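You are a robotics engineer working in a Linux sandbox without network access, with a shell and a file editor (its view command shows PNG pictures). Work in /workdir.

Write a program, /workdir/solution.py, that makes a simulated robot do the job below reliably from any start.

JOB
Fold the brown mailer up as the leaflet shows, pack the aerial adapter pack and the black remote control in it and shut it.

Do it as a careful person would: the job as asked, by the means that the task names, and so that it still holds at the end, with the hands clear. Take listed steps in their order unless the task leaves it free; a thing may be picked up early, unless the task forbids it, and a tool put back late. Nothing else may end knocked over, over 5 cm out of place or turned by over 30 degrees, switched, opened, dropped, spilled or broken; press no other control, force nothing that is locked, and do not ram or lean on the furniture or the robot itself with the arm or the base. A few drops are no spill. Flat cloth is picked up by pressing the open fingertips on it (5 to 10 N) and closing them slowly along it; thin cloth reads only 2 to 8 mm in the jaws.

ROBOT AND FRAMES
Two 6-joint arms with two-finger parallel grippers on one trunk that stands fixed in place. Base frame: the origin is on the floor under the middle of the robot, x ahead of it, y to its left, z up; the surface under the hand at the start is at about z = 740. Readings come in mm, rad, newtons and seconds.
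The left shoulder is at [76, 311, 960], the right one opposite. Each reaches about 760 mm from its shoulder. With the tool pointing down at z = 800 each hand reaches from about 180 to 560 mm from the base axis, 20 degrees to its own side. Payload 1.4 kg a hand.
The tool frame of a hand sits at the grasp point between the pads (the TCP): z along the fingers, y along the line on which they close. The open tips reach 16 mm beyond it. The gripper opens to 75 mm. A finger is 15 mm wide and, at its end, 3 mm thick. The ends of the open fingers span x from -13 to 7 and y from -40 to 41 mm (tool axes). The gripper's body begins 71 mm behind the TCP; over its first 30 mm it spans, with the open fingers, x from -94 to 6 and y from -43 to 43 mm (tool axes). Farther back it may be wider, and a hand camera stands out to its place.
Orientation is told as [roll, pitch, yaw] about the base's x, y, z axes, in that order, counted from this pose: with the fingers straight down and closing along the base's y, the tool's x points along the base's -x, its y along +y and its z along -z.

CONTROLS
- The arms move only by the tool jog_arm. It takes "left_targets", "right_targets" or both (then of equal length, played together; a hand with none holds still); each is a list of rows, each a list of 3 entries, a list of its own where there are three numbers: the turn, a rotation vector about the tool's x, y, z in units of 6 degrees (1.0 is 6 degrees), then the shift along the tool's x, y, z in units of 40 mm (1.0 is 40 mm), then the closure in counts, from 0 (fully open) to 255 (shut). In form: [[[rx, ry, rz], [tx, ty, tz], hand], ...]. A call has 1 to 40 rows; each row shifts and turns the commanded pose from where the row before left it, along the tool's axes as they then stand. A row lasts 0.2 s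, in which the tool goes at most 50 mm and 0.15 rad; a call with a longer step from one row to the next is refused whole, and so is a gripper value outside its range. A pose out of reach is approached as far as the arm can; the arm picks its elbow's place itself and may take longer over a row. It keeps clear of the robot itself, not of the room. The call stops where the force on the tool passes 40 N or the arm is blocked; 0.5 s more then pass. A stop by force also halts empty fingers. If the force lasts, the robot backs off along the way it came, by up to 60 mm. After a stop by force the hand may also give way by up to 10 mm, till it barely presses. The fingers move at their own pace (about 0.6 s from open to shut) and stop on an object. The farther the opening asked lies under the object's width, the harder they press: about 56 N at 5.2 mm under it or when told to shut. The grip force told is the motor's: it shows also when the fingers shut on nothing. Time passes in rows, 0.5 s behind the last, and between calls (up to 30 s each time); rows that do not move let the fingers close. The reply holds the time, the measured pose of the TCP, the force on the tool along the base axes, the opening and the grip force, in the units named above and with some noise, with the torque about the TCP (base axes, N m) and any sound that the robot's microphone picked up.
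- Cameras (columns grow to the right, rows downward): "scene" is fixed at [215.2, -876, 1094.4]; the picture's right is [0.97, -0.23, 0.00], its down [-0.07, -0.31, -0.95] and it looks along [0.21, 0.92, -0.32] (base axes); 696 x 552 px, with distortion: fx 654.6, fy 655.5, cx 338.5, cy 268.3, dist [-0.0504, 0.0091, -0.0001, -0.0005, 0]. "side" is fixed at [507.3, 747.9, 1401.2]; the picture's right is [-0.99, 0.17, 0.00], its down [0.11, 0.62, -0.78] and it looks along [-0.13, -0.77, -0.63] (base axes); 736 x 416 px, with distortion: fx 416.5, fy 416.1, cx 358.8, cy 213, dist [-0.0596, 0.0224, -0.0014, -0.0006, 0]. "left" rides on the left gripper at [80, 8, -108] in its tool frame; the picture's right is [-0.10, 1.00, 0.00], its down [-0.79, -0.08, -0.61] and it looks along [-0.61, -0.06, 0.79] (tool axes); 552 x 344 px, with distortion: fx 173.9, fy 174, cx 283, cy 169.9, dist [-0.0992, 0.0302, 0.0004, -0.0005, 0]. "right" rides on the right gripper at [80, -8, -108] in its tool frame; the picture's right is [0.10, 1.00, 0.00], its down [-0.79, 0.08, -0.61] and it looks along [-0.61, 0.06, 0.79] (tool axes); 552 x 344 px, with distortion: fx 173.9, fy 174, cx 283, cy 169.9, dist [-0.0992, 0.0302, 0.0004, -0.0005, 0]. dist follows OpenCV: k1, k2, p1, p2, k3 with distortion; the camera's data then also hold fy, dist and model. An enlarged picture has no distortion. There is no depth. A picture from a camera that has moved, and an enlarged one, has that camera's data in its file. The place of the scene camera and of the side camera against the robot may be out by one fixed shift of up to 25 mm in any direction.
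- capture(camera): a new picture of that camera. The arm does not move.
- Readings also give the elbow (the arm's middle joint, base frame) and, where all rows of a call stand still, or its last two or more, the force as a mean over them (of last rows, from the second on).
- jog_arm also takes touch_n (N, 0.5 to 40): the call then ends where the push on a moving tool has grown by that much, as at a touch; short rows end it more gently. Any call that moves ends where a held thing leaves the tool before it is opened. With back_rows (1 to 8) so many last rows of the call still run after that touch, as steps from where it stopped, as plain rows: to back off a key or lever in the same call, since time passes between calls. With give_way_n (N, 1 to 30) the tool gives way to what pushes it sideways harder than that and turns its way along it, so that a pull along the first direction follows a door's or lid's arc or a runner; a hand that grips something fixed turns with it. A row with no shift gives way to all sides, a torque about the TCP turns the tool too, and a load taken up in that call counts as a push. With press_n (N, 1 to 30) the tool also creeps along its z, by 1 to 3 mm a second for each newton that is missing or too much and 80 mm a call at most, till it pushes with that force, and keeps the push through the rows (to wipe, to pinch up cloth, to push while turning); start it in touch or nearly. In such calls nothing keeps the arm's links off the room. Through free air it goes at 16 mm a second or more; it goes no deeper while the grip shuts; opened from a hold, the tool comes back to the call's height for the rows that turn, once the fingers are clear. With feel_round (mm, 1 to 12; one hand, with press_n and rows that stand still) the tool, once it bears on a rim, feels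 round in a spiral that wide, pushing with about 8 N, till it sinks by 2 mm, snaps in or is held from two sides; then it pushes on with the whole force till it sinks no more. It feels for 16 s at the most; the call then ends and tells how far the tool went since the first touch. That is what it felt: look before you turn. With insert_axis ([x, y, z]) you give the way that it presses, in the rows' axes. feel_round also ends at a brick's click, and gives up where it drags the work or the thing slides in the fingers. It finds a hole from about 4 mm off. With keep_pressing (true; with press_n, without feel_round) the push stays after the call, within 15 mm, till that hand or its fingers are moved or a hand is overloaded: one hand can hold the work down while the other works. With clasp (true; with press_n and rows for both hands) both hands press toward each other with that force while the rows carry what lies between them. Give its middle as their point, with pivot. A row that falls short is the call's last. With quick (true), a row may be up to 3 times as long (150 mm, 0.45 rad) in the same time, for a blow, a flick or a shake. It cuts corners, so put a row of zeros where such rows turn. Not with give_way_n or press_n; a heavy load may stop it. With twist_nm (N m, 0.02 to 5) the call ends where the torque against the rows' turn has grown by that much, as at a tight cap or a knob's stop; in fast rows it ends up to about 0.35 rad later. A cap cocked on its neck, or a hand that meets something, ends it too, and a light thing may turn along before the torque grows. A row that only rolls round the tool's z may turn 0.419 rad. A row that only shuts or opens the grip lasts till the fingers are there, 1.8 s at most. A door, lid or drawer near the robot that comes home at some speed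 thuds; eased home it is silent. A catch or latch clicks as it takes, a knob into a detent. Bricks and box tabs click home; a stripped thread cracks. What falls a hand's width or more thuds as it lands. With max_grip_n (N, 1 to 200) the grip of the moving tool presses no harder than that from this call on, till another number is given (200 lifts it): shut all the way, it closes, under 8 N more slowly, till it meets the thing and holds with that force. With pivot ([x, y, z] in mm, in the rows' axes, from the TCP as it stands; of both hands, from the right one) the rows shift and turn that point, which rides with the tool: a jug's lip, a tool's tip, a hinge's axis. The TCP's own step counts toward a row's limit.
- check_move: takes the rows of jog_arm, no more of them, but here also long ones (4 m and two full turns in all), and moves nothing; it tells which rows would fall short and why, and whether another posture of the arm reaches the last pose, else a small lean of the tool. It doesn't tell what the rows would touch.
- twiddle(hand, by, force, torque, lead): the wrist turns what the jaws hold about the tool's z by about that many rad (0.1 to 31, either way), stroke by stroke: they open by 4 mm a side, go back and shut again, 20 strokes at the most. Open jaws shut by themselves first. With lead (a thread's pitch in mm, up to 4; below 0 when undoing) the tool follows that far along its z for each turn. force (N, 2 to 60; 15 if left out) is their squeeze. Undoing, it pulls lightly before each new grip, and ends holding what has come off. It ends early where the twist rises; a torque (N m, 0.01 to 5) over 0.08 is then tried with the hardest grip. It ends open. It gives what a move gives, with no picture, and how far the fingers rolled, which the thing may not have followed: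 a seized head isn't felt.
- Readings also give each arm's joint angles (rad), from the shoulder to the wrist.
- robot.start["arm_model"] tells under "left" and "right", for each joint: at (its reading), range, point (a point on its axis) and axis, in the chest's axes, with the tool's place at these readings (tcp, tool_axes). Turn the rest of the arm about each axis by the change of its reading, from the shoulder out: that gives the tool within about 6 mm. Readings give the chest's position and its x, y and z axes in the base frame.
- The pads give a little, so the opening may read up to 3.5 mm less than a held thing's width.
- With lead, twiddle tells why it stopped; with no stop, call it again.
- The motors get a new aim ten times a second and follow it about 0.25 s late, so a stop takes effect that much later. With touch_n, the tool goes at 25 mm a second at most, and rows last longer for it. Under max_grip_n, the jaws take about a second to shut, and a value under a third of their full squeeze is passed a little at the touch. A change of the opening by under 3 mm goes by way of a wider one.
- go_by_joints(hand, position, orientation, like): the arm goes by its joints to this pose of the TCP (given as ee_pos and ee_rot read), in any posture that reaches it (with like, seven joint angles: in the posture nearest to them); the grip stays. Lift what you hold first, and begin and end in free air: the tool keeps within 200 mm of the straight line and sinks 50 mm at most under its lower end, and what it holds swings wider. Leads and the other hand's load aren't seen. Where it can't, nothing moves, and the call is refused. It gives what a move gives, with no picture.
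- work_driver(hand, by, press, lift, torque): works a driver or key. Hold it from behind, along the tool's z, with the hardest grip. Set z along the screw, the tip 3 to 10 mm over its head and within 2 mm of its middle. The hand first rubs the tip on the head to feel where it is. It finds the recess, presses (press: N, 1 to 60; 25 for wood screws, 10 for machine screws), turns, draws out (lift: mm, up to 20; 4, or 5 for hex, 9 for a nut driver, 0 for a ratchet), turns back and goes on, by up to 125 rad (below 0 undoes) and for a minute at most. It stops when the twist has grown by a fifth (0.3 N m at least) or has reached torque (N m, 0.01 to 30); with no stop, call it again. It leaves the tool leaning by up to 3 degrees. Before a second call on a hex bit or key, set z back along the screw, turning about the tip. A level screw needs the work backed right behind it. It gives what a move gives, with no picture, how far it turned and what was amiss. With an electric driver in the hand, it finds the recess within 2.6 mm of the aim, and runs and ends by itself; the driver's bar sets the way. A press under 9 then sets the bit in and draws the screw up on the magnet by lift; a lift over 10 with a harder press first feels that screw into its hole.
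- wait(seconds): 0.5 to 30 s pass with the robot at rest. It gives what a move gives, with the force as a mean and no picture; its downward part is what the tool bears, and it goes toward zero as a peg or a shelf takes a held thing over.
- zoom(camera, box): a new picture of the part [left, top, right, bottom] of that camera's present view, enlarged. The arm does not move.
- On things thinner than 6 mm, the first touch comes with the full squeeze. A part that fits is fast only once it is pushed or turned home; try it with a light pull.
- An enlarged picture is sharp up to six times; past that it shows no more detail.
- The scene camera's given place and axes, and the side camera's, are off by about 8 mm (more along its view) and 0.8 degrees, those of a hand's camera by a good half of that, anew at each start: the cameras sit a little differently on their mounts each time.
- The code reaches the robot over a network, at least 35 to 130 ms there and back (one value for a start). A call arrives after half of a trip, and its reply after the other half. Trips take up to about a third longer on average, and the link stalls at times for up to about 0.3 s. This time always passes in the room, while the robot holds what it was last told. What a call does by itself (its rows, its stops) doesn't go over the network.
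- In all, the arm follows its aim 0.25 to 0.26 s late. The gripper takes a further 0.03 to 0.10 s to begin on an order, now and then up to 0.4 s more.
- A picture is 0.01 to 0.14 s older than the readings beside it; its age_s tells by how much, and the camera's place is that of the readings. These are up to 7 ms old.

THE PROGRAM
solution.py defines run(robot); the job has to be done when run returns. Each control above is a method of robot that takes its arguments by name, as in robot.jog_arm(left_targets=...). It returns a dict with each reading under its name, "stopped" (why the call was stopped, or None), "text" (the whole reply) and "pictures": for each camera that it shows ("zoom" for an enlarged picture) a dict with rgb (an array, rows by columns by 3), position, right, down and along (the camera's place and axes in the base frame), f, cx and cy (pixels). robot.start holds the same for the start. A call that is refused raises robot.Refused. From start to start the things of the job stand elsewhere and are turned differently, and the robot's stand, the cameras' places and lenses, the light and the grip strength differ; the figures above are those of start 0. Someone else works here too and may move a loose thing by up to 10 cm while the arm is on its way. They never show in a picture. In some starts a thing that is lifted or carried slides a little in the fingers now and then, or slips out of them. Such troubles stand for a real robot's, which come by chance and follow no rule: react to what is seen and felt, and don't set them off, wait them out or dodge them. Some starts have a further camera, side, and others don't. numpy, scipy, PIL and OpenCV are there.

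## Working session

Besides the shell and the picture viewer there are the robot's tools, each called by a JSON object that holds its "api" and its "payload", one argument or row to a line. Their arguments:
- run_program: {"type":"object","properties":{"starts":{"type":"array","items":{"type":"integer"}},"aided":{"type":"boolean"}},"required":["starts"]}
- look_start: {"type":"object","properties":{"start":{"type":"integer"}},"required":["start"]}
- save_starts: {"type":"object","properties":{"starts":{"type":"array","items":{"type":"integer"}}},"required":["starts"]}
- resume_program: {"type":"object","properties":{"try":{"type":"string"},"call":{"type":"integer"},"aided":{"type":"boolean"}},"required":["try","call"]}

Start 0 reads:
time_s: 0.0
left_ee_pos: [259.0, 469.6, 983.7]
left_ee_rot: [0.012, -0.002, 0.0]
left_wrist_force: [-0.8, -0.1, 0.5]
left_wrist_torque: [0.02, 0.0, -0.02]
left_width: 75.1
left_finger_force: 0.0
left_joint angles: [-0.604, 0.084, 0.0, 1.723, 1.326, 1.58, -0.604]
left_elbow: [96.5, 321.9, 1225.7]
right_ee_pos: [352.1, -179.5, 952.3]
right_ee_rot: [0.004, 0.0, -0.003]
right_wrist_force: [-1.5, -0.3, -0.5]
right_wrist_torque: [-0.03, -0.01, -0.01]
right_width: 75.1
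right_finger_force: 0.2
right_joint angles: [0.342, 0.326, 0.0, 1.553, 1.26, 1.567, 0.344]
right_elbow: [160.4, -266.0, 1208.0]
chest position: [-0.0, 0.1, 960.0]
chest axes: [[1.0, -0.0004, 0.0], [0.0004, 1.0, 0.0], [0.0, 0.0, 1.0]]
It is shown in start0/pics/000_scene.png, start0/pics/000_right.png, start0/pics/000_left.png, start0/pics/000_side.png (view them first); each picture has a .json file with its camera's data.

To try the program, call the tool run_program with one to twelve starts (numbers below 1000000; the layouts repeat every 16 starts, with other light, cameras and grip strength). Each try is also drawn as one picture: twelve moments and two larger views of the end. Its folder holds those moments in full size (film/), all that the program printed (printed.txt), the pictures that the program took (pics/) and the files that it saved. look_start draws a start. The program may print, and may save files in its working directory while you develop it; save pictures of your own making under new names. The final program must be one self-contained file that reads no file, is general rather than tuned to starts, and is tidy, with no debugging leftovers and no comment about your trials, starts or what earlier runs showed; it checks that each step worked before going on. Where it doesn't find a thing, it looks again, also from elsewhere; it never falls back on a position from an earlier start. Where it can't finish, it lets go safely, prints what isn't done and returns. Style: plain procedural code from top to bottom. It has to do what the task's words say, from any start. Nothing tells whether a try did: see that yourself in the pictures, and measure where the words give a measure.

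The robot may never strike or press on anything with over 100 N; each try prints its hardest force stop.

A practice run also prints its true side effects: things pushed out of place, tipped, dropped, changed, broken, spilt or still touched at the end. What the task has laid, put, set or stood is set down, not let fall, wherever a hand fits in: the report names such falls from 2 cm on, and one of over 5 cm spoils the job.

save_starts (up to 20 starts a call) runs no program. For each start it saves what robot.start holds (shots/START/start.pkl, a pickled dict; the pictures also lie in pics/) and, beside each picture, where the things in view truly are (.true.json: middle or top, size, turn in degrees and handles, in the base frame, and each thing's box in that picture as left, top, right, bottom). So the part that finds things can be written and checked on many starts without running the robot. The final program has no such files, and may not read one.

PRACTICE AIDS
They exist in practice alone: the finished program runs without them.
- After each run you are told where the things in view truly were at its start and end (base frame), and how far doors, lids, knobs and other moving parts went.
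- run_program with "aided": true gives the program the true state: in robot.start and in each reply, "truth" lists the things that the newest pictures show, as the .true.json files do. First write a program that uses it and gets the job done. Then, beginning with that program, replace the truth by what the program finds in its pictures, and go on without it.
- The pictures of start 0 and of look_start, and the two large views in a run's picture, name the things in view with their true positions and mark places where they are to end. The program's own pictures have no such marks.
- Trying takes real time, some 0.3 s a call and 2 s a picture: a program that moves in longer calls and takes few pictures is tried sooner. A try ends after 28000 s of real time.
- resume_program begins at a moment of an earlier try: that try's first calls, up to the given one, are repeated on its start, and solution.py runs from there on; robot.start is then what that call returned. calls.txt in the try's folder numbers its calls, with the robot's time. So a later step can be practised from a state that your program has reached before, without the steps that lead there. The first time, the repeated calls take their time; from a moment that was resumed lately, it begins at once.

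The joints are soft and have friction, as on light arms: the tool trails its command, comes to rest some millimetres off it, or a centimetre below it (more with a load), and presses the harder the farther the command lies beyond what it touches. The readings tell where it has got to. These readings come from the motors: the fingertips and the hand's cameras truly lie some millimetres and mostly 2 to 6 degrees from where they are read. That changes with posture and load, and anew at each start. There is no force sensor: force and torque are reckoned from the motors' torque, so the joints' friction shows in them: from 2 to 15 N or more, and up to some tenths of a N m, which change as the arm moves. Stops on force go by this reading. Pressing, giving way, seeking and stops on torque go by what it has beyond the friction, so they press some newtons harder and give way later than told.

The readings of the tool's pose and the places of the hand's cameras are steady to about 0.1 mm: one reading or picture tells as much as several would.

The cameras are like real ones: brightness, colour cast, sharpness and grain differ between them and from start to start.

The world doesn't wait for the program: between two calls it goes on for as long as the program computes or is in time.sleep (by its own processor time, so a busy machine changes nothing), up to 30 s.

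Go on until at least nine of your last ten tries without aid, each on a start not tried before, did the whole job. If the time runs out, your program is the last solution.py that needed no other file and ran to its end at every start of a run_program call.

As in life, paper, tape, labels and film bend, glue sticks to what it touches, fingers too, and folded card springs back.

```bash
cd /workdir; ls -laR . | head -50; cat start0/pics/*.json; nproc; free -g; python3 -c "import numpy, scipy, cv2, PIL; print(numpy.__version__, scipy.__version__, cv2.__version__, PIL.__version__)"; python3 --version
```

```text
.:
total 16
drwxr-xr-x  4 agent agent 4096 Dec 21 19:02 .
drwxr-xr-x 22 root  root  4096 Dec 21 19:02 ..
drwxr-xr-x  2 agent agent 4096 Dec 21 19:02 pics
drwxr-xr-x  3 agent agent 4096 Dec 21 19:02 start0

./pics:
total 8
drwxr-xr-x 2 agent agent 4096 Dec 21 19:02 .
drwxr-xr-x 4 agent agent 4096 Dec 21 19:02 ..

./start0:
total 12
drwxr-xr-x 3 agent agent 4096 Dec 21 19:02 .
drwxr-xr-x 4 agent agent 4096 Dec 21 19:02 ..
drwxr-xr-x 2 agent agent 4096 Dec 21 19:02 pics

./start0/pics:
total 1376
drwxr-xr-x 2 agent agent   4096 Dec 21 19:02 .
drwxr-xr-x 3 agent agent   4096 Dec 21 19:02 ..
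-rw-r--r-- 1 agent agent    275 Jan  1  1970 000_left.json
-rw-r--r-- 1 agent agent 253285 Jan  1  1970 000_left.png
-rw-r--r-- 1 agent agent    276 Jan  1  1970 000_right.json
-rw-r--r-- 1 agent agent 239109 Jan  1  1970 000_right.png
-rw-r--r-- 1 agent agent    276 Jan  1  1970 000_scene.json
-rw-r--r-- 1 agent agent 478079 Jan  1  1970 000_scene.png
-rw-r--r-- 1 agent agent    276 Jan  1  1970 000_side.json
-rw-r--r-- 1 agent agent 407918 Jan  1  1970 000_side.png
{"position": [179.0, 476.3, 1091.9], "right": [0.0977, 0.9952, 0.0102], "down": [0.7855, -0.0833, 0.6132], "along": [0.611, -0.0519, -0.7898], "f": 173.9, "cx": 283.0, "cy": 169.9, "fy": 174.0, "dist": [-0.0992, 0.0302, 0.0004, -0.0005, 0], "model": "radial", "age_s": 0.038}{"position": [271.1, -188.1, 1060.1], "right": [-0.0948, 0.9955, 0.0022], "down": [0.7865, 0.0736, 0.6131], "along": [0.6102, 0.0598, -0.7899], "f": 173.9, "cx": 283.0, "cy": 169.9, "fy": 174.0, "dist": [-0.0992, 0.0302, 0.0004, -0.0005, 0], "model": "radial", "age_s": 0.031}{"position": [215.2, -876.0, 1094.4], "right": [0.9742, -0.2256, 0.0], "down": [-0.0714, -0.3082, -0.9486], "along": [0.214, 0.9242, -0.3163], "f": 654.6, "cx": 338.5, "cy": 268.3, "fy": 655.5, "dist": [-0.0504, 0.0091, -0.0001, -0.0005, 0], "model": "radial", "age_s": 0.042}{"position": [507.3, 747.9, 1401.2], "right": [-0.9856, 0.1691, 0.0], "down": [0.1065, 0.6209, -0.7766], "along": [-0.1314, -0.7654, -0.6299], "f": 416.5, "cx": 358.8, "cy": 213.0, "fy": 416.1, "dist": [-0.0596, 0.0224, -0.0014, -0.0006, 0], "model": "radial", "age_s": 0.043}2
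               total        used        free      shared  buff/cache   available
Mem:               3           0           3           0           0           3
Swap:              0           0           0
2.3.5 1.16.1 4.12.0 12.3.0
Python 3.13.15
```

View /workdir/start0/pics/000_scene.png

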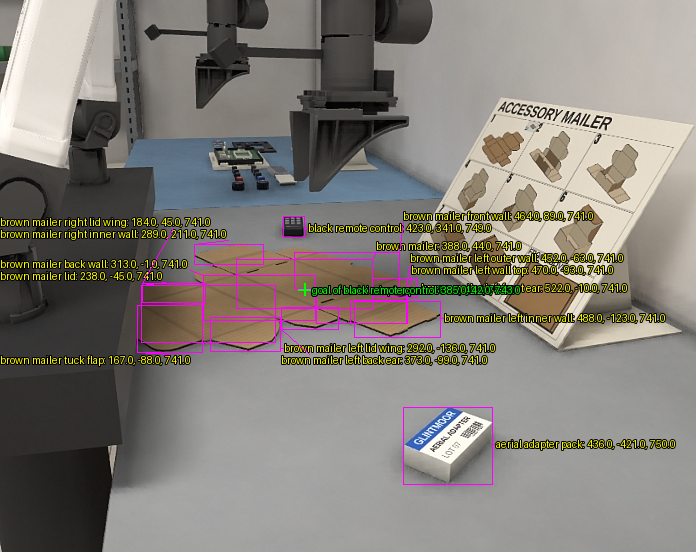

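View /workdir/start0/pics/000_right.png

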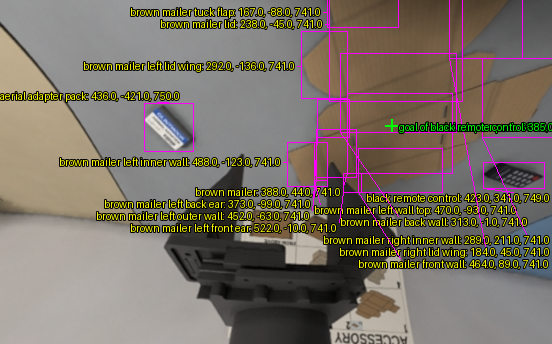

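View /workdir/start0/pics/000_left.png

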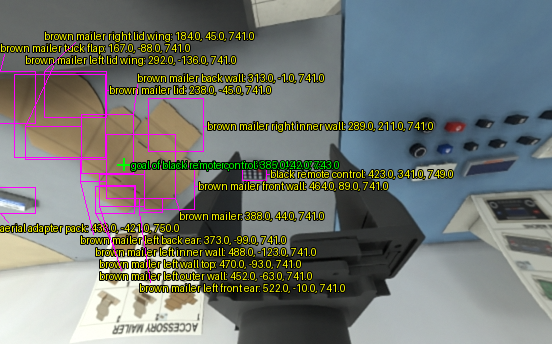

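View /workdir/start0/pics/000_side.png

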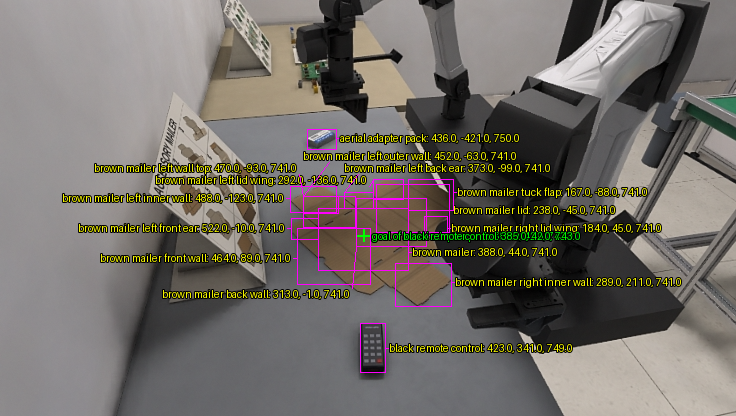

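{"api": "save_starts", "payload": {
  "starts": [0,1,2,3,4,5,6,7,8,9,10,11,12,13,14,15]
}}

```text
shots/0: start.pkl, pics/000_scene.true.json, pics/000_right.true.json, pics/000_left.true.json, pics/000_side.true.json
shots/1: start.pkl, pics/000_scene.true.json, pics/000_right.true.json, pics/000_left.true.json, pics/000_side.true.json
shots/2: start.pkl, pics/000_scene.true.json, pics/000_right.true.json, pics/000_left.true.json, pics/000_side.true.json
shots/3: start.pkl, pics/000_scene.true.json, pics/000_right.true.json, pics/000_left.true.json, pics/000_side.true.json
shots/4: start.pkl, pics/000_scene.true.json, pics/000_right.true.json, pics/000_left.true.json, pics/000_side.true.json
shots/5: start.pkl, pics/000_scene.true.json, pics/000_right.true.json, pics/000_left.true.json, pics/000_side.true.json
shots/6: start.pkl, pics/000_scene.true.json, pics/000_right.true.json, pics/000_left.true.json, pics/000_side.true.json
shots/7: start.pkl, pics/000_scene.true.json, pics/000_right.true.json, pics/000_left.true.json, pics/000_side.true.json
shots/8: start.pkl, pics/000_scene.true.json, pics/000_right.true.json, pics/000_left.true.json, pics/000_side.true.json
shots/9: start.pkl, pics/000_scene.true.json, pics/000_right.true.json, pics/000_left.true.json, pics/000_side.true.json
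shots/10: start.pkl, pics/000_scene.true.json, pics/000_right.true.json, pics/000_left.true.json, pics/000_side.true.json
shots/11: start.pkl, pics/000_scene.true.json, pics/000_right.true.json, pics/000_left.true.json, pics/000_side.true.json
shots/12: start.pkl, pics/000_scene.true.json, pics/000_right.true.json, pics/000_left.true.json, pics/000_side.true.json
shots/13: start.pkl, pics/000_scene.true.json, pics/000_right.true.json, pics/000_left.true.json, pics/000_side.true.json
shots/14: start.pkl, pics/000_scene.true.json, pics/000_right.true.json, pics/000_left.true.json, pics/000_side.true.json
shots/15: start.pkl, pics/000_scene.true.json, pics/000_right.true.json, pics/000_left.true.json, pics/000_side.true.json
```

```bash
cd /workdir; cat > solution.py <<'E'
from PIL import Image
def run(robot):
    print(robot.start['text'])
    print({k:v for k,v in robot.start.items() if k not in('pictures','text')})
    r=robot.zoom(camera='scene',box=[420,85,696,350])
    print(r['text'])
    r=robot.zoom(camera='scene',box=[460,95,660,215])
    r=robot.zoom(camera='scene',box=[440,160,640,280])
    r=robot.zoom(camera='scene',box=[420,220,620,340])
    r=robot.zoom(camera='side',box=[280,160,470,320])
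    r=robot.zoom(camera='scene',box=[120,220,450,370])
    print({k:(v if k!='rgb' else v.shape) for k,v in r['pictures']['zoom'].items()})
E
```

```text
(no output)
```

{"api": "run_program", "payload": {
  "starts": [0],
  "aided": true
}}

```text
start 0: the program ran to its end; ended at 0 s after 6 calls; force stops 0; side effects: none; picture: runs/002_start0/film.png
truly, at the start (base frame, mm): brown mailer middle [388.0, 44.0, 741.0], turned 121.0 degrees; aerial adapter pack middle [436.0, -421.0, 750.0], turned 39.0 degrees; brown mailer inside top [385.0, 42.0, 743.0], turned 121.0 degrees; black remote control middle [423.0, 341.0, 749.0], turned -9.0 degrees; brown mailer left lid wing middle [292.0, -136.0, 741.0], turned to 0.0 degrees (shut 90.0, open 0.0); brown mailer left back ear middle [373.0, -99.0, 741.0], turned to 0.0 degrees (shut 90.0, open 0.0); brown mailer left inner wall middle [488.0, -123.0, 741.0], turned to 0.0 degrees (shut 90.0, open 0.0); brown mailer left wall top middle [470.0, -93.0, 741.0], turned to 0.0 degrees (shut 90.0, open 0.0); brown mailer left outer wall middle [452.0, -63.0, 741.0], turned to -0.0 degrees (shut 90.0, open 0.0); brown mailer lid middle [238.0, -45.0, 741.0], turned to -0.0 degrees (shut 90.0, open 0.0); brown mailer back wall middle [313.0, -1.0, 741.0], turned to -0.0 degrees (shut 90.0, open 0.0); brown mailer tuck flap middle [167.0, -88.0, 741.0], turned to -0.0 degrees (shut 90.0, open 0.0); brown mailer left front ear middle [522.0, -10.0, 741.0], turned to -0.0 degrees (shut 90.0, open 0.0); brown mailer right inner wall middle [289.0, 211.0, 741.0], turned to 0.0 degrees (shut 90.0, open 0.0); brown mailer right lid wing middle [184.0, 45.0, 741.0], turned to 0.0 degrees (shut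 90.0, open 0.0); brown mailer front wall middle [464.0, 89.0, 741.0], turned to 0.0 degrees (shut 90.0, open 0.0)
truly, at the end (base frame, mm): brown mailer middle [388.0, 44.0, 741.0], turned 121.0 degrees; aerial adapter pack middle [436.0, -421.0, 750.0], turned 39.0 degrees; brown mailer inside top [385.0, 42.0, 743.0], turned 121.0 degrees; black remote control middle [423.0, 341.0, 749.0], turned -9.0 degrees; brown mailer left lid wing middle [292.0, -136.0, 741.0], turned to 0.0 degrees (shut 90.0, open 0.0); brown mailer left back ear middle [373.0, -99.0, 741.0], turned to 0.0 degrees (shut 90.0, open 0.0); brown mailer left inner wall middle [488.0, -123.0, 741.0], turned to 0.0 degrees (shut 90.0, open 0.0); brown mailer left wall top middle [470.0, -93.0, 741.0], turned to 0.0 degrees (shut 90.0, open 0.0); brown mailer left outer wall middle [452.0, -63.0, 741.0], turned to -0.0 degrees (shut 90.0, open 0.0); brown mailer lid middle [238.0, -45.0, 741.0], turned to -0.0 degrees (shut 90.0, open 0.0); brown mailer back wall middle [313.0, -1.0, 741.0], turned to -0.0 degrees (shut 90.0, open 0.0); brown mailer tuck flap middle [167.0, -88.0, 741.0], turned to -0.0 degrees (shut 90.0, open 0.0); brown mailer left front ear middle [522.0, -10.0, 741.0], turned to -0.0 degrees (shut 90.0, open 0.0); brown mailer right inner wall middle [289.0, 211.0, 741.0], turned to 0.0 degrees (shut 90.0, open 0.0); brown mailer right lid wing middle [184.0, 45.0, 741.0], turned to 0.0 degrees (shut 90.0, open 0.0); brown mailer front wall middle [464.0, 89.0, 741.0], turned to 0.0 degrees (shut 90.0, open 0.0)
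truly, parts that move: brown mailer left lid wing turns from 90 (shut) to 0 (open) degrees: 0 at the start, 0 to 0 on the way, 0 at the end; brown mailer left back ear turns from 90 (shut) to 0 (open) degrees: 0 at the start, 0 to 0 on the way, 0 at the end; brown mailer left inner wall turns from 90 (shut) to 0 (open) degrees: 0 at the start, 0 to 0 on the way, 0 at the end; brown mailer left wall top turns from 90 (shut) to 0 (open) degrees: 0 at the start, 0 to 0 on the way, 0 at the end; brown mailer left outer wall turns from 90 (shut) to 0 (open) degrees: -0 at the start, -0 to -0 on the way, -0 at the end; brown mailer lid turns from 90 (shut) to 0 (open) degrees: -0 at the start, -0 to -0 on the way, -0 at the end; brown mailer back wall turns from 90 (shut) to 0 (open) degrees: -0 at the start, -0 to -0 on the way, -0 at the end; brown mailer tuck flap turns from 90 (shut) to 0 (open) degrees: -0 at the start, -0 to -0 on the way, -0 at the end
vot': [511.0, 12.0, 741.0], 'now': -0.0, 'shut_open': [90.0, 0.0]}, {'name': 'brown mailer right inner wall', 'centre': [289.0, 211.0, 741.0], 'handles': [[277.0, 231.0, 741.0]], 'moves': 'turns', 'axis': [0.86, 0.51, 0.0], 'pivot': [305.0, 184.0, 741.0], 'now': 0.0, 'shut_open': [90.0, 0.0]}, {'name': 'brown mailer right lid wing', 'centre': [184.0, 45.0, 741.0], 'handles': [[163.0, 59.0, 741.0]], 'moves': 'turns', 'axis': [0.86, 0.51, 0.0], 'pivot': [198.0, 26.0, 741.0], 'now': 0.0, 'shut_open': [90.0, 0.0]}, {'name': 'brown mailer front wall', 'centre': [464.0, 89.0, 741.0], 'moves': 'turns', 'axis': [0.51, -0.86, 0.0], 'pivot': [437.0, 73.0, 741.0], 'now': 0.0, 'shut_open': [90.0, 0.0]}], 'arm_model': {'left': {'at': [-0.60441, 0.0836, 0.0, 1.72316, 1.32662, 1.5797, -0.60406], 'range': [[-2.58309, 3.01942], [-1.53589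, 2.05949], [0.0, 0.0], [0.03491, 3.05433], [-1.53589, 1.53589], [0.03491, 3.10669], [-2.05949, 2.05949]], 'point': [[60.0, 300.0, -40.9], [76.5, 311.3, 0.0], [76.5, 311.3, 0.0], [94.6, 323.9, 263.1], [302.2, 467.2, 264.2], [335.2, 490.0, 190.5], [302.7, 468.0, 154.9]], 'axis': [[0.0, 0.0, -1.0], [-0.5682, 0.8229, 0.0], [0.0, 0.0, 0.0], [-0.5682, 0.8229, 0.0], [-0.5682, 0.8229, 0.0], [0.8228, 0.5682, 0.0083], [-0.0018, -0.012, 0.9999]], 'slides': [False, False, False, False, False, False, False], 'tcp': [259.0, 469.6, 23.8], 'tool_axes': [[-1.0, -0.0004, -0.0018], [-0.0004, 0.9999, 0.012], [0.0018, 0.012, -0.9999]]}, 'right': {'at': [0.34226, 0.32655, 0.0, 1.55352, 1.25943, 1.56748, 0.3447], 'range': [[-2.58309, 3.01942], [-1.53589, 2.05949], [0.0, 0.0], [0.03491, 3.05433], [-1.53589, 1.53589], [0.03491, 3.10669], [-2.05949, 2.05949]], 'point': [[60.0, -300.0, -40.9], [78.8, -293.3, 0.0], [78.8, -293.3, 0.0], [158.6, -264.8, 250.0], [395.6, -180.4, 232.6], [433.0, -167.1, 158.7], [395.8, -180.2, 123.3]], 'axis': [[0.0, 0.0, 1.0], [-0.3357, 0.942, 0.0], [0.0, 0.0, 0.0], [-0.3357, 0.942, 0.0], [-0.3357, 0.942, 0.0], [-0.942, -0.3357, -0.0021], [0.0008, 0.0039, -1.0]], 'slides': [False, False, False, False, False, False, False], 'tcp': [351.9, -179.6, -7.7], 'tool_axes': [[-1.0, 0.0024, -0.0008], [0.0023, 1.0, 0.0039], [0.0008, 0.0039, -1.0]]}}}
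2.04 times; it has an f, cx and cy of its own
{'position': array([ 215.2, -876. , 1094.4]), 'right': array([ 0.9742, -0.2256,  0.    ]), 'down': array([-0.0714, -0.3082, -0.9486]), 'along': array([ 0.214 ,  0.9242, -0.3163]), 'f': 1373.6, 'cx': 461.2, 'cy': 218.0, 'age_s': 0.038, 'rgb': (549, 696, 3)}
```

```bash
cd /workdir; ls -R runs | head -60; cat runs/002_start0/printed.txt | head -c 9000; cat runs/002_start0/calls.txt
```

```text
runs:
002_start0

runs/002_start0:
calls.txt
film
film.png
pics
printed.txt
solution.py

runs/002_start0/film:
00_0s.png
01_0s.png
02_0s.png
03_0s.png
04_0s.png
05_0s.png
06_0s.png
07_0s.png
08_0s.png
09_0s.png
10_0s.png
11_0s.png

runs/002_start0/pics:
000_left.json
000_left.png
000_right.json
000_right.png
000_scene.json
000_scene.png
000_side.json
000_side.png
001_zoom.json
001_zoom.png
002_zoom.json
002_zoom.png
003_zoom.json
003_zoom.png
004_zoom.json
004_zoom.png
005_zoom.json
005_zoom.png
006_zoom.json
006_zoom.png
time_s: 0.0
left_ee_pos: [259.0, 469.6, 983.7]
left_ee_rot: [0.012, -0.002, 0.0]
left_wrist_force: [-0.8, -0.1, 0.5]
left_wrist_torque: [0.02, 0.0, -0.02]
left_width: 75.1
left_finger_force: 0.0
left_joint angles: [-0.604, 0.084, 0.0, 1.723, 1.326, 1.58, -0.604]
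left_elbow: [96.5, 321.9, 1225.7]
right_ee_pos: [352.1, -179.5, 952.3]
right_ee_rot: [0.004, 0.0, -0.003]
right_wrist_force: [-1.5, -0.3, -0.5]
right_wrist_torque: [-0.03, -0.01, -0.01]
right_width: 75.1
right_finger_force: 0.2
right_joint angles: [0.342, 0.326, 0.0, 1.553, 1.26, 1.567, 0.344]
right_elbow: [160.4, -266.0, 1208.0]
chest position: [-0.0, 0.1, 960.0]
chest axes: [[1.0, -0.0004, 0.0], [0.0004, 1.0, 0.0], [0.0, 0.0, 1.0]]
{'stopped': None, 'time_s': 0.0, 'left_ee_pos': [259.0, 469.6, 983.7], 'left_ee_rot': [0.012, -0.002, 0.0], 'left_wrist_force': [-0.8, -0.1, 0.5], 'left_wrist_torque': [0.02, 0.0, -0.02], 'left_width': 75.1, 'left_finger_force': 0.0, 'left_joint angles': [-0.604, 0.084, 0.0, 1.723, 1.326, 1.58, -0.604], 'left_elbow': [96.5, 321.9, 1225.7], 'right_ee_pos': [352.1, -179.5, 952.3], 'right_ee_rot': [0.004, 0.0, -0.003], 'right_wrist_force': [-1.5, -0.3, -0.5], 'right_wrist_torque': [-0.03, -0.01, -0.01], 'right_width': 75.1, 'right_finger_force': 0.2, 'right_joint angles': [0.342, 0.326, 0.0, 1.553, 1.26, 1.567, 0.344], 'right_elbow': [160.4, -266.0, 1208.0], 'chest position': [-0.0, 0.1, 960.0], 'chest axes': [[1.0, -0.0004, 0.0], [0.0004, 1.0, 0.0], [0.0, 0.0, 1.0]], 'truth': [{'name': 'brown mailer', 'centre': [388.0, 44.0, 741.0], 'size': [186.0, 113.0, 3.0], 'yaw': 121.0, 'tilt': 0, 'foot_top_z': [740.0, 743.0]}, {'name': 'aerial adapter pack', 'centre': [436.0, -421.0, 750.0], 'size': [80.0, 45.0, 20.0], 'yaw': 39.0, 'tilt': 0, 'foot_top_z': [740.0, 760.0]}, {'name': 'brown mailer inside', 'top': [385.0, 42.0, 743.0], 'size': [142.0, 86.0], 'yaw': 121.0}, {'name': 'black remote control', 'centre': [423.0, 341.0, 749.0], 'size': [40.0, 92.0, 18.0], 'yaw': -9.0, 'tilt': 0, 'foot_top_z': [740.0, 758.0]}, {'name': 'brown mailer left lid wing',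 'centre': [292.0, -136.0, 741.0], 'handles': [[294.0, -161.0, 741.0]], 'moves': 'turns', 'axis': [-0.86, -0.51, 0.0], 'pivot': [282.0, -115.0, 741.0], 'now': 0.0, 'shut_open': [90.0, 0.0]}, {'name': 'brown mailer left back ear', 'centre': [373.0, -99.0, 741.0], 'handles': [[386.0, -114.0, 741.0]], 'moves': 'turns', 'axis': [-0.86, -0.51, 0.0], 'pivot': [358.0, -79.0, 741.0], 'now': 0.0, 'shut_open': [90.0, 0.0]}, {'name': 'brown mailer left inner wall', 'centre': [488.0, -123.0, 741.0], 'handles': [[500.0, -143.0, 741.0]], 'moves': 'turns', 'axis': [-0.86, -0.51, 0.0], 'pivot': [472.0, -96.0, 741.0], 'now': 0.0, 'shut_open': [90.0, 0.0]}, {'name': 'brown mailer left wall top', 'centre': [470.0, -93.0, 741.0], 'moves': 'turns', 'axis': [-0.86, -0.51, 0.0], 'pivot': [468.0, -90.0, 741.0], 'now': 0.0, 'shut_open': [90.0, 0.0]}, {'name': 'brown mailer left outer wall', 'centre': [452.0, -63.0, 741.0], 'moves': 'turns', 'axis': [-0.86, -0.51, 0.0], 'pivot': [436.0, -36.0, 741.0], 'now': -0.0, 'shut_open': [90.0, 0.0]}, {'name': 'brown mailer lid', 'centre': [238.0, -45.0, 741.0], 'moves': 'turns', 'axis': [-0.51, 0.86, 0.0], 'pivot': [286.0, -17.0, 741.0], 'now': -0.0, 'shut_open': [90.0, 0.0]}, {'name': 'brown mailer back wall', 'centre': [313.0, -1.0, 741.0], 'moves': 'turns', 'axis': [-0.51, 0.86, 0.0], 'pivot': [340.0, 15.0, 741.0], 'now': -0.0, 'shut_open': [90.0, 0.0]}, {'name': 'brown mailer tuck flap', 'centre': [167.0, -88.0, 741.0], 'handles': [[150.0, -98.0, 741.0]], 'moves': 'turns', 'axis': [-0.51, 0.86, 0.0], 'pivot': [192.0, -73.0, 741.0], 'now': -0.0, 'shut_open': [90.0, 0.0]}, {'name': 'brown mailer left front ear', 'centre': [522.0, -10.0, 741.0], 'handles': [[528.0, -29.0, 741.0]], 'moves': 'turns', 'axis': [-0.86, -0.51, 0.0], 'pivot': [511.0, 12.0, 741.0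], 'now': -0.0, 'shut_open': [90.0, 0.0]}, {'name': 'brown mailer right inner wall', 'centre': [289.0, 211.0, 741.0], 'handles': [[277.0, 231.0, 741.0]], 'moves': 'turns', 'axis': [0.86, 0.51, 0.0], 'pivot': [305.0, 184.0, 741.0], 'now': 0.0, 'shut_open': [90.0, 0.0]}, {'name': 'brown mailer right lid wing', 'centre': [184.0, 45.0, 741.0], 'handles': [[163.0, 59.0, 741.0]], 'moves': 'turns', 'axis': [0.86, 0.51, 0.0], 'pivot': [198.0, 26.0, 741.0], 'now': 0.0, 'shut_open': [90.0, 0.0]}, {'name': 'brown mailer front wall', 'centre': [464.0, 89.0, 741.0], 'moves': 'turns', 'axis': [0.51, -0.86, 0.0], 'pivot': [437.0, 73.0, 741.0], 'now': 0.0, 'shut_open': [90.0, 0.0]}], 'arm_model': {'left': {'at': [-0.60441, 0.0836, 0.0, 1.72316, 1.32662, 1.5797, -0.60406], 'range': [[-2.58309, 3.01942], [-1.53589, 2.05949], [0.0, 0.0], [0.03491, 3.05433], [-1.53589, 1.53589], [0.03491, 3.10669], [-2.05949, 2.05949]], 'point': [[60.0, 300.0, -40.9], [76.5, 311.3, 0.0], [76.5, 311.3, 0.0], [94.6, 323.9, 263.1], [302.2, 467.2, 264.2], [335.2, 490.0, 190.5], [302.7, 468.0, 154.9]], 'axis': [[0.0, 0.0, -1.0], [-0.5682, 0.8229, 0.0], [0.0, 0.0, 0.0], [-0.5682, 0.8229, 0.0], [-0.5682, 0.8229, 0.0], [0.8228, 0.5682, 0.0083], [-0.0018, -0.012, 0.9999]], 'slides': [False, False, False, False, False, False, False], 'tcp': [259.0, 469.6, 23.8], 'tool_axes': [[-1.0, -0.0004, -0.0018], [-0.0004, 0.9999, 0.012], [0.0018, 0.012, -0.9999]]}, 'right': {'at': [0.34226, 0.32655, 0.0, 1.55352, 1.25943, 1.56748, 0.3447], 'range': [[-2.58309, 3.01942], [-1.53589, 2.05949], [0.0, 0.0], [0.03491, 3.05433], [-1.53589, 1.53589], [0.03491, 3.10669], [-2.05949, 2.05949]], 'point': [[60.0, -300.0, -40.9], [78.8, -293.3, 0.0], [78.8, -293.3, 0.0], [158.6, -264.8, 250.0], [395.6, -180.4, 232.6], [433.0, -167.1, 158.7],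 [395.8, -180.2, 123.3]], 'axis': [[0.0, 0.0, 1.0], [-0.3357, 0.942, 0.0], [0.0, 0.0, 0.0], [-0.3357, 0.942, 0.0], [-0.3357, 0.942, 0.0], [-0.942, -0.3357, -0.0021], [0.0008, 0.0039, -1.0]], 'slides': [False, False, False, False, False, False, False], 'tcp': [351.9, -179.6, -7.7], 'tool_axes': [[-1.0, 0.0024, -0.0008], [0.0023, 1.0, 0.0039], [0.0008, 0.0039, -1.0]]}}}
2.04 times; it has an f, cx and cy of its own
{'position': array([ 215.2, -876. , 1094.4]), 'right': array([ 0.9742, -0.2256,  0.    ]), 'down': array([-0.0714, -0.3082, -0.9486]), 'along': array([ 0.214 ,  0.9242, -0.3163]), 'f': 1373.6, 'cx': 461.2, 'cy': 218.0, 'age_s': 0.038, 'rgb': (549, 696, 3)}
1 0.1 s zoom
2 0.2 s zoom
3 0.2 s zoom
4 0.3 s zoom
5 0.4 s zoom
6 0.4 s zoom
```

View /workdir/runs/002_start0/pics/001_zoom.png

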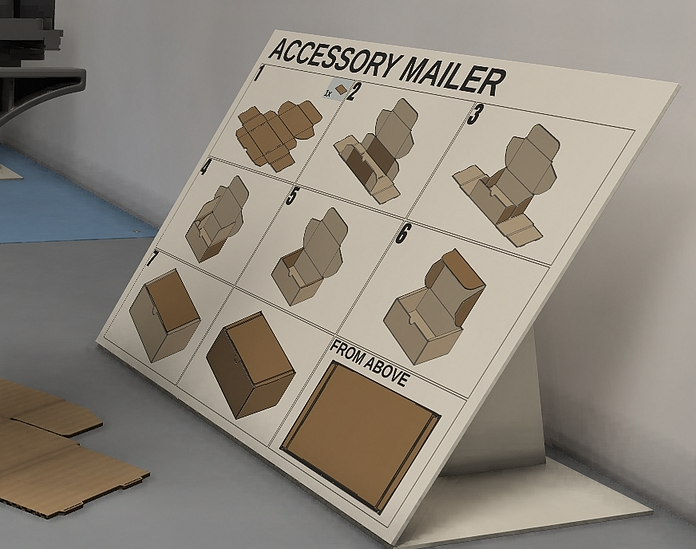

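View /workdir/runs/002_start0/pics/005_zoom.png

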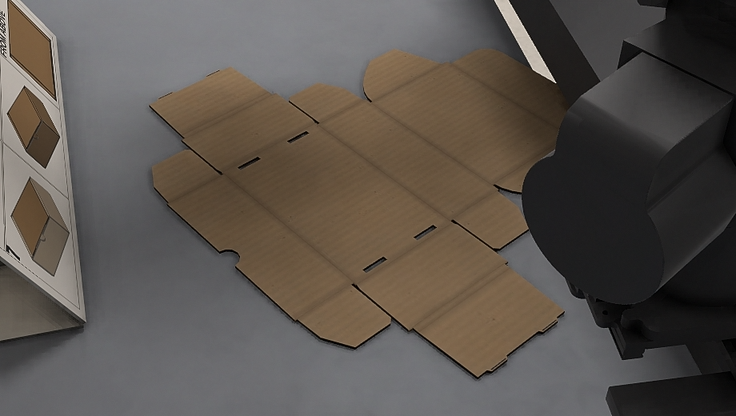

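View /workdir/runs/002_start0/film.png

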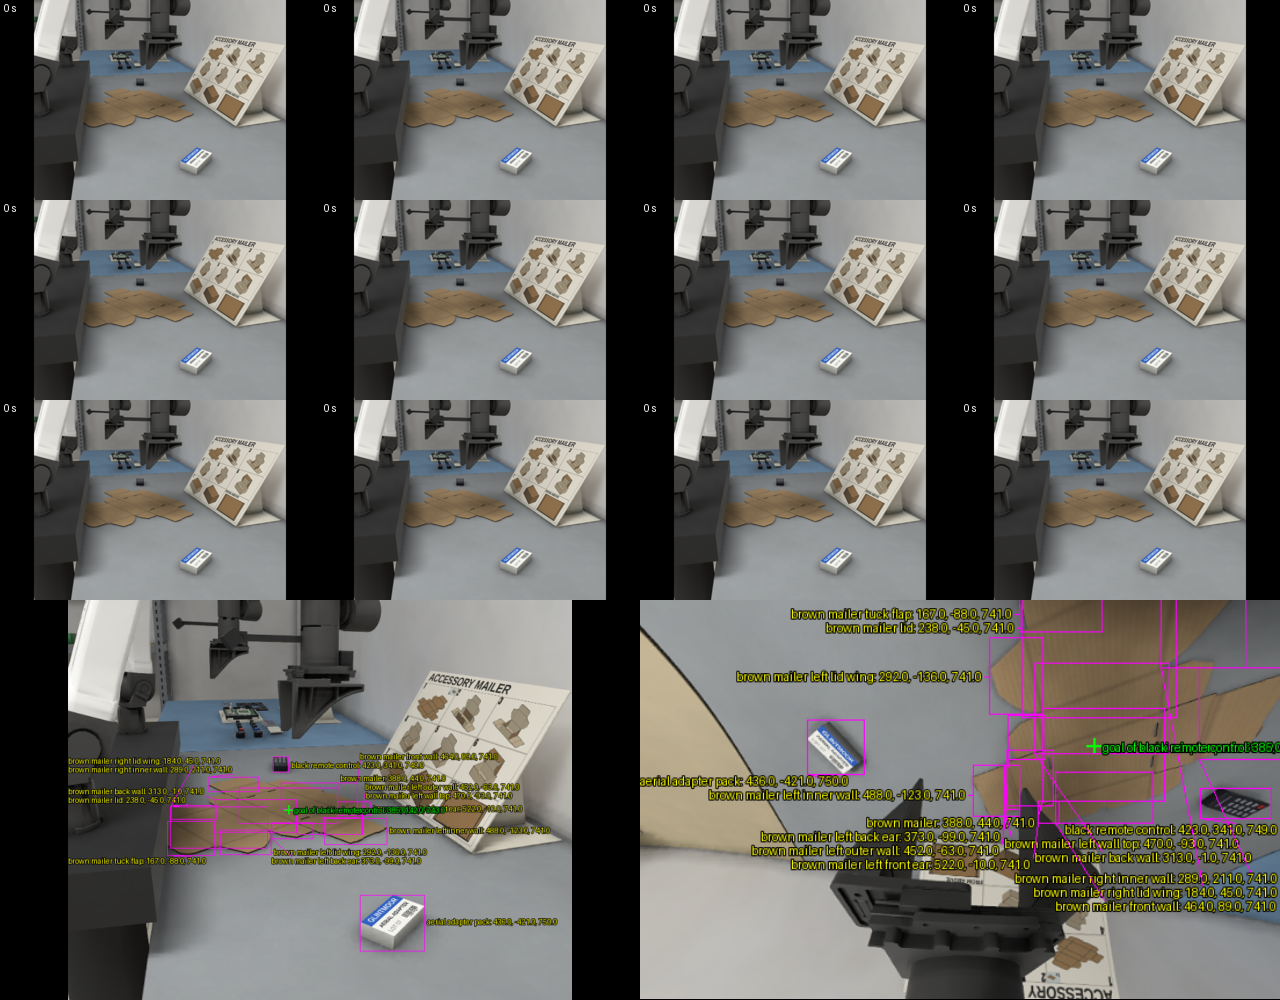

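```bash
cd /workdir; python3 -c "
import json,glob,pickle
for s in range(16):
    st=pickle.load(open(f'shots/{s}/start.pkl','rb'))
    T={}
    for f in glob.glob(f'shots/{s}/pics/*.true.json'):
        d=json.load(open(f))
        if s==0 and 'left' in f: print(json.dumps(d)[:1500])
        for t in (d if isinstance(d,list) else d['things']): T[t['name']]=t
    print(s,list(st['pictures']),st['left_ee_pos'],st['right_ee_pos'],st['chest position'], st['pictures']['scene']['position'])
    for n,t in T.items():
        if 'size' in t: print('    ',n,t.get('centre',t.get('top')),t['size'],t['yaw'])
"
```

```text
{"time_s": 0.0, "things": [{"name": "brown mailer", "centre": [388.0, 44.0, 741.0], "size": [186.0, 113.0, 3.0], "yaw": 121.0, "tilt": 0, "foot_top_z": [740.0, 743.0], "box": [106, 134, 175, 198]}, {"name": "aerial adapter pack", "centre": [436.0, -421.0, 750.0], "size": [80.0, 45.0, 20.0], "yaw": 39.0, "tilt": 0, "foot_top_z": [740.0, 760.0], "box": [-19, 187, 35, 213]}, {"name": "brown mailer inside", "top": [385.0, 42.0, 743.0], "size": [142.0, 86.0], "yaw": 121.0}, {"name": "black remote control", "centre": [423.0, 341.0, 749.0], "size": [40.0, 92.0, 18.0], "yaw": -9.0, "tilt": 0, "foot_top_z": [740.0, 758.0], "box": [242, 163, 266, 180]}, {"name": "brown mailer left lid wing", "centre": [292.0, -136.0, 741.0], "handles": [[294.0, -161.0, 741.0]], "moves": "turns", "axis": [-0.86, -0.51, 0.0], "pivot": [282.0, -115.0, 741.0], "now": 0.0, "shut_open": [90.0, 0.0], "box": [25, 126, 81, 159]}, {"name": "brown mailer left back ear", "centre": [373.0, -99.0, 741.0], "handles": [[386.0, -114.0, 741.0]], "moves": "turns", "axis": [-0.86, -0.51, 0.0], "pivot": [358.0, -79.0, 741.0], "now": 0.0, "shut_open": [90.0, 0.0], "box": [80, 159, 106, 181]}, {"name": "brown mailer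 left inner wall", "centre": [488.0, -123.0, 741.0], "handles": [[500.0, -143.0, 741.0]], "moves": "turns", "axis": [-0.86, -0.51, 0.0], "pivot": [472.0, -96.0, 741.0], "now": 0.0, "shut_open": [90.0, 0.0], "box": [95, 186, 134, 213]}, {"name": "brown mailer left wall top", "centre": [470.0, -93.0, 741.0], "moves"
0 ['scene', 'right', 'left', 'side'] [259.0, 469.6, 983.7] [352.1, -179.5, 952.3] [-0.0, 0.1, 960.0] [ 215.2 -876.  1094.4]
     brown mailer [388.0, 44.0, 741.0] [186.0, 113.0, 3.0] 121.0
     aerial adapter pack [436.0, -421.0, 750.0] [80.0, 45.0, 20.0] 39.0
     brown mailer inside [385.0, 42.0, 743.0] [142.0, 86.0] 121.0
     black remote control [423.0, 341.0, 749.0] [40.0, 92.0, 18.0] -9.0
1 ['scene', 'right', 'left', 'side'] [360.1, 163.7, 952.0] [251.0, -476.7, 1012.7] [-0.1, -0.0, 960.2] [ 188.3  724.7 1044. ]
     brown mailer [410.0, -27.0, 741.0] [186.0, 113.0, 3.0] -64.0
     aerial adapter pack [354.0, -286.0, 750.0] [80.0, 45.0, 20.0] -69.0
     brown mailer inside [413.0, -25.0, 743.0] [142.0, 86.0] -64.0
     black remote control [441.0, 231.0, 749.0] [40.0, 92.0, 18.0] 148.0
2 ['scene', 'right', 'left', 'side'] [310.0, 121.2, 951.7] [262.6, -72.7, 992.0] [-0.1, 0.1, 959.7] [   5.5 1044.1 1344.6]
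     brown mailer [319.0, 28.0, 741.0] [186.0, 113.0, 3.0] -71.0
     aerial adapter pack [335.0, -336.0, 750.0] [80.0, 45.0, 20.0] -42.0
     brown mailer inside [323.0, 29.0, 743.0] [142.0, 86.0] -71.0
     black remote control [403.0, 321.0, 749.0] [40.0, 92.0, 18.0] -102.0
3 ['scene', 'right', 'left', 'side'] [270.8, 38.4, 985.9] [341.0, -201.0, 956.8] [0.1, -0.0, 959.9] [ 327.1  817.1 1133.3]
     brown mailer [461.0, -92.0, 741.0] [186.0, 113.0, 3.0] 106.0
     aerial adapter pack [422.0, -440.0, 750.0] [80.0, 45.0, 20.0] -89.0
     brown mailer inside [458.0, -93.0, 743.0] [142.0, 86.0] 106.0
     black remote control [381.0, 302.0, 749.0] [40.0, 92.0, 18.0] -77.0
4 ['scene', 'right', 'left', 'side'] [308.3, 543.6, 953.0] [252.3, -101.6, 1015.6] [-0.1, 0.1, 960.1] [ 229.9 -736.5 1218.8]
     brown mailer [427.0, 4.0, 741.0] [186.0, 113.0, 3.0] -137.0
     aerial adapter pack [338.0, -267.0, 750.0] [80.0, 45.0, 20.0] -152.0
     brown mailer inside [430.0, 1.0, 743.0] [142.0, 86.0] -137.0
     black remote control [282.0, 410.0, 749.0] [40.0, 92.0, 18.0] -28.0
5 ['scene', 'right', 'left', 'side'] [272.0, 27.9, 952.9] [328.7, -217.2, 952.5] [0.1, -0.2, 959.8] [ -141.6 -1205.5  1246.8]
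     brown mailer [462.0, -77.0, 741.0] [186.0, 113.0, 3.0] 151.0
     aerial adapter pack [400.0, -526.0, 750.0] [80.0, 45.0, 20.0] 163.0
     brown mailer inside [460.0, -81.0, 743.0] [142.0, 86.0] 151.0
     black remote control [489.0, 159.0, 749.0] [40.0, 92.0, 18.0] 107.0
6 ['scene', 'right', 'left', 'side'] [267.2, 58.7, 987.9] [326.4, -221.7, 981.7] [-0.0, 0.0, 959.9] [  92.9 1082.4 1131.3]
     brown mailer [345.0, -54.0, 741.0] [186.0, 113.0, 3.0] -180.0
     aerial adapter pack [312.0, -479.0, 750.0] [80.0, 45.0, 20.0] 7.0
     brown mailer inside [345.0, -58.0, 743.0] [142.0, 86.0] -180.0
     black remote control [257.0, 230.0, 749.0] [40.0, 92.0, 18.0] -63.0
7 ['scene', 'right', 'left', 'side'] [310.6, 120.5, 979.4] [257.0, -90.8, 999.9] [-0.1, 0.1, 960.1] [  78.1  727.2 1076.5]
     brown mailer [383.0, 13.0, 741.0] [186.0, 113.0, 3.0] -144.0
     aerial adapter pack [301.0, -244.0, 750.0] [80.0, 45.0, 20.0] -54.0
     brown mailer inside [386.0, 10.0, 743.0] [142.0, 86.0] -144.0
     black remote control [293.0, 221.0, 749.0] [40.0, 92.0, 18.0] -148.0
8 ['scene', 'right', 'left', 'side'] [310.6, 119.5, 1003.1] [256.0, -473.3, 1010.7] [-0.1, -0.0, 960.0] [ 236.4  814.6 1048.4]
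     brown mailer [386.0, -33.0, 741.0] [186.0, 113.0, 3.0] 15.0
     aerial adapter pack [444.0, -325.0, 750.0] [80.0, 45.0, 20.0] -4.0
     brown mailer inside [385.0, -30.0, 743.0] [142.0, 86.0] 15.0
     black remote control [373.0, 340.0, 749.0] [40.0, 92.0, 18.0] -91.0
9 ['scene', 'right', 'left', 'side'] [268.2, 48.5, 998.3] [301.7, -252.0, 1010.7] [-0.1, 0.0, 960.0] [ 197.7  785.4 1061.4]
     brown mailer [336.0, -96.0, 741.0] [186.0, 113.0, 3.0] -43.0
     aerial adapter pack [240.0, -448.0, 750.0] [80.0, 45.0, 20.0] -156.0
     brown mailer inside [339.0, -93.0, 743.0] [142.0, 86.0] -43.0
     black remote control [331.0, 259.0, 749.0] [40.0, 92.0, 18.0] 31.0
10 ['scene', 'right', 'left', 'side'] [289.2, 423.4, 1001.3] [279.9, -182.9, 1021.1] [-0.2, 0.0, 960.1] [ 302.3 -848.8 1241.1]
     brown mailer [457.0, -85.0, 741.0] [186.0, 113.0, 3.0] -66.0
     aerial adapter pack [386.0, -381.0, 750.0] [80.0, 45.0, 20.0] -29.0
     brown mailer inside [461.0, -83.0, 743.0] [142.0, 86.0] -66.0
     black remote control [559.0, 201.0, 749.0] [40.0, 92.0, 18.0] -6.0
11 ['scene', 'right', 'left', 'side'] [315.4, 105.8, 952.7] [321.9, -528.6, 950.9] [0.1, 0.1, 959.9] [ 197.   753.7 1103.6]
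     brown mailer [510.0, 5.0, 741.0] [186.0, 113.0, 3.0] 68.0
     aerial adapter pack [588.0, -366.0, 750.0] [80.0, 45.0, 20.0] 134.0
     brown mailer inside [506.0, 7.0, 743.0] [142.0, 86.0] 68.0
     black remote control [426.0, 299.0, 749.0] [40.0, 92.0, 18.0] -35.0
12 ['scene', 'right', 'left', 'side'] [291.1, 415.6, 951.2] [277.2, -186.3, 1008.7] [-0.0, -0.1, 959.9] [ 217.2 -913.7 1135. ]
     brown mailer [396.0, -84.0, 741.0] [186.0, 113.0, 3.0] -135.0
     aerial adapter pack [425.0, -437.0, 750.0] [80.0, 45.0, 20.0] 87.0
     brown mailer inside [399.0, -87.0, 743.0] [142.0, 86.0] -135.0
     black remote control [555.0, 219.0, 749.0] [40.0, 92.0, 18.0] 101.0
13 ['scene', 'right', 'left', 'side'] [272.0, 447.1, 1005.3] [302.0, -143.6, 987.8] [0.3, -0.1, 960.2] [ -32.   765.5 1090.3]
     brown mailer [414.0, -37.0, 741.0] [186.0, 113.0, 3.0] -101.0
     aerial adapter pack [419.0, -401.0, 750.0] [80.0, 45.0, 20.0] 83.0
     brown mailer inside [418.0, -37.0, 743.0] [142.0, 86.0] -101.0
     black remote control [520.0, 355.0, 749.0] [40.0, 92.0, 18.0] 134.0
14 ['scene', 'right', 'left', 'side'] [316.0, 109.1, 952.5] [250.8, -475.7, 997.7] [-0.1, 0.0, 960.0] [ 181.3  714.  1168.8]
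     brown mailer [355.0, -57.0, 741.0] [186.0, 113.0, 3.0] 44.0
     aerial adapter pack [488.0, -237.0, 750.0] [80.0, 45.0, 20.0] -8.0
     brown mailer inside [353.0, -54.0, 743.0] [142.0, 86.0] 44.0
     black remote control [441.0, 274.0, 749.0] [40.0, 92.0, 18.0] -105.0
15 ['scene', 'right', 'left', 'side'] [318.4, 104.3, 976.3] [322.3, -228.2, 951.6] [-0.1, -0.0, 960.1] [  69.9 -884.8 1128.5]
     brown mailer [297.0, -20.0, 741.0] [186.0, 113.0, 3.0] -88.0
     aerial adapter pack [283.0, -416.0, 750.0] [80.0, 45.0, 20.0] 65.0
     brown mailer inside [301.0, -20.0, 743.0] [142.0, 86.0] -88.0
     black remote control [354.0, 287.0, 749.0] [40.0, 92.0, 18.0] -84.0
```

```bash
cd /workdir; mkdir -p w; python3 -c "
import pickle,cv2,numpy as np
for cam in ['scene','side']:
    ims=[]
    for s in range(16):
        st=pickle.load(open(f'shots/{s}/start.pkl','rb'))
        im=st['pictures'][cam]['rgb'][:,:,::-1].copy()
        im=cv2.resize(im,(480,380) if cam=='scene' else (480,272),interpolation=cv2.INTER_AREA)
        cv2.putText(im,str(s),(5,25),0,0.9,(0,255,255),2)
        ims.append(im)
    cv2.imwrite(f'w/all_{cam}.png',np.vstack([np.hstack(ims[i*4:i*4+4]) for i in range(4)]))
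"
```

```text
(no output)
```

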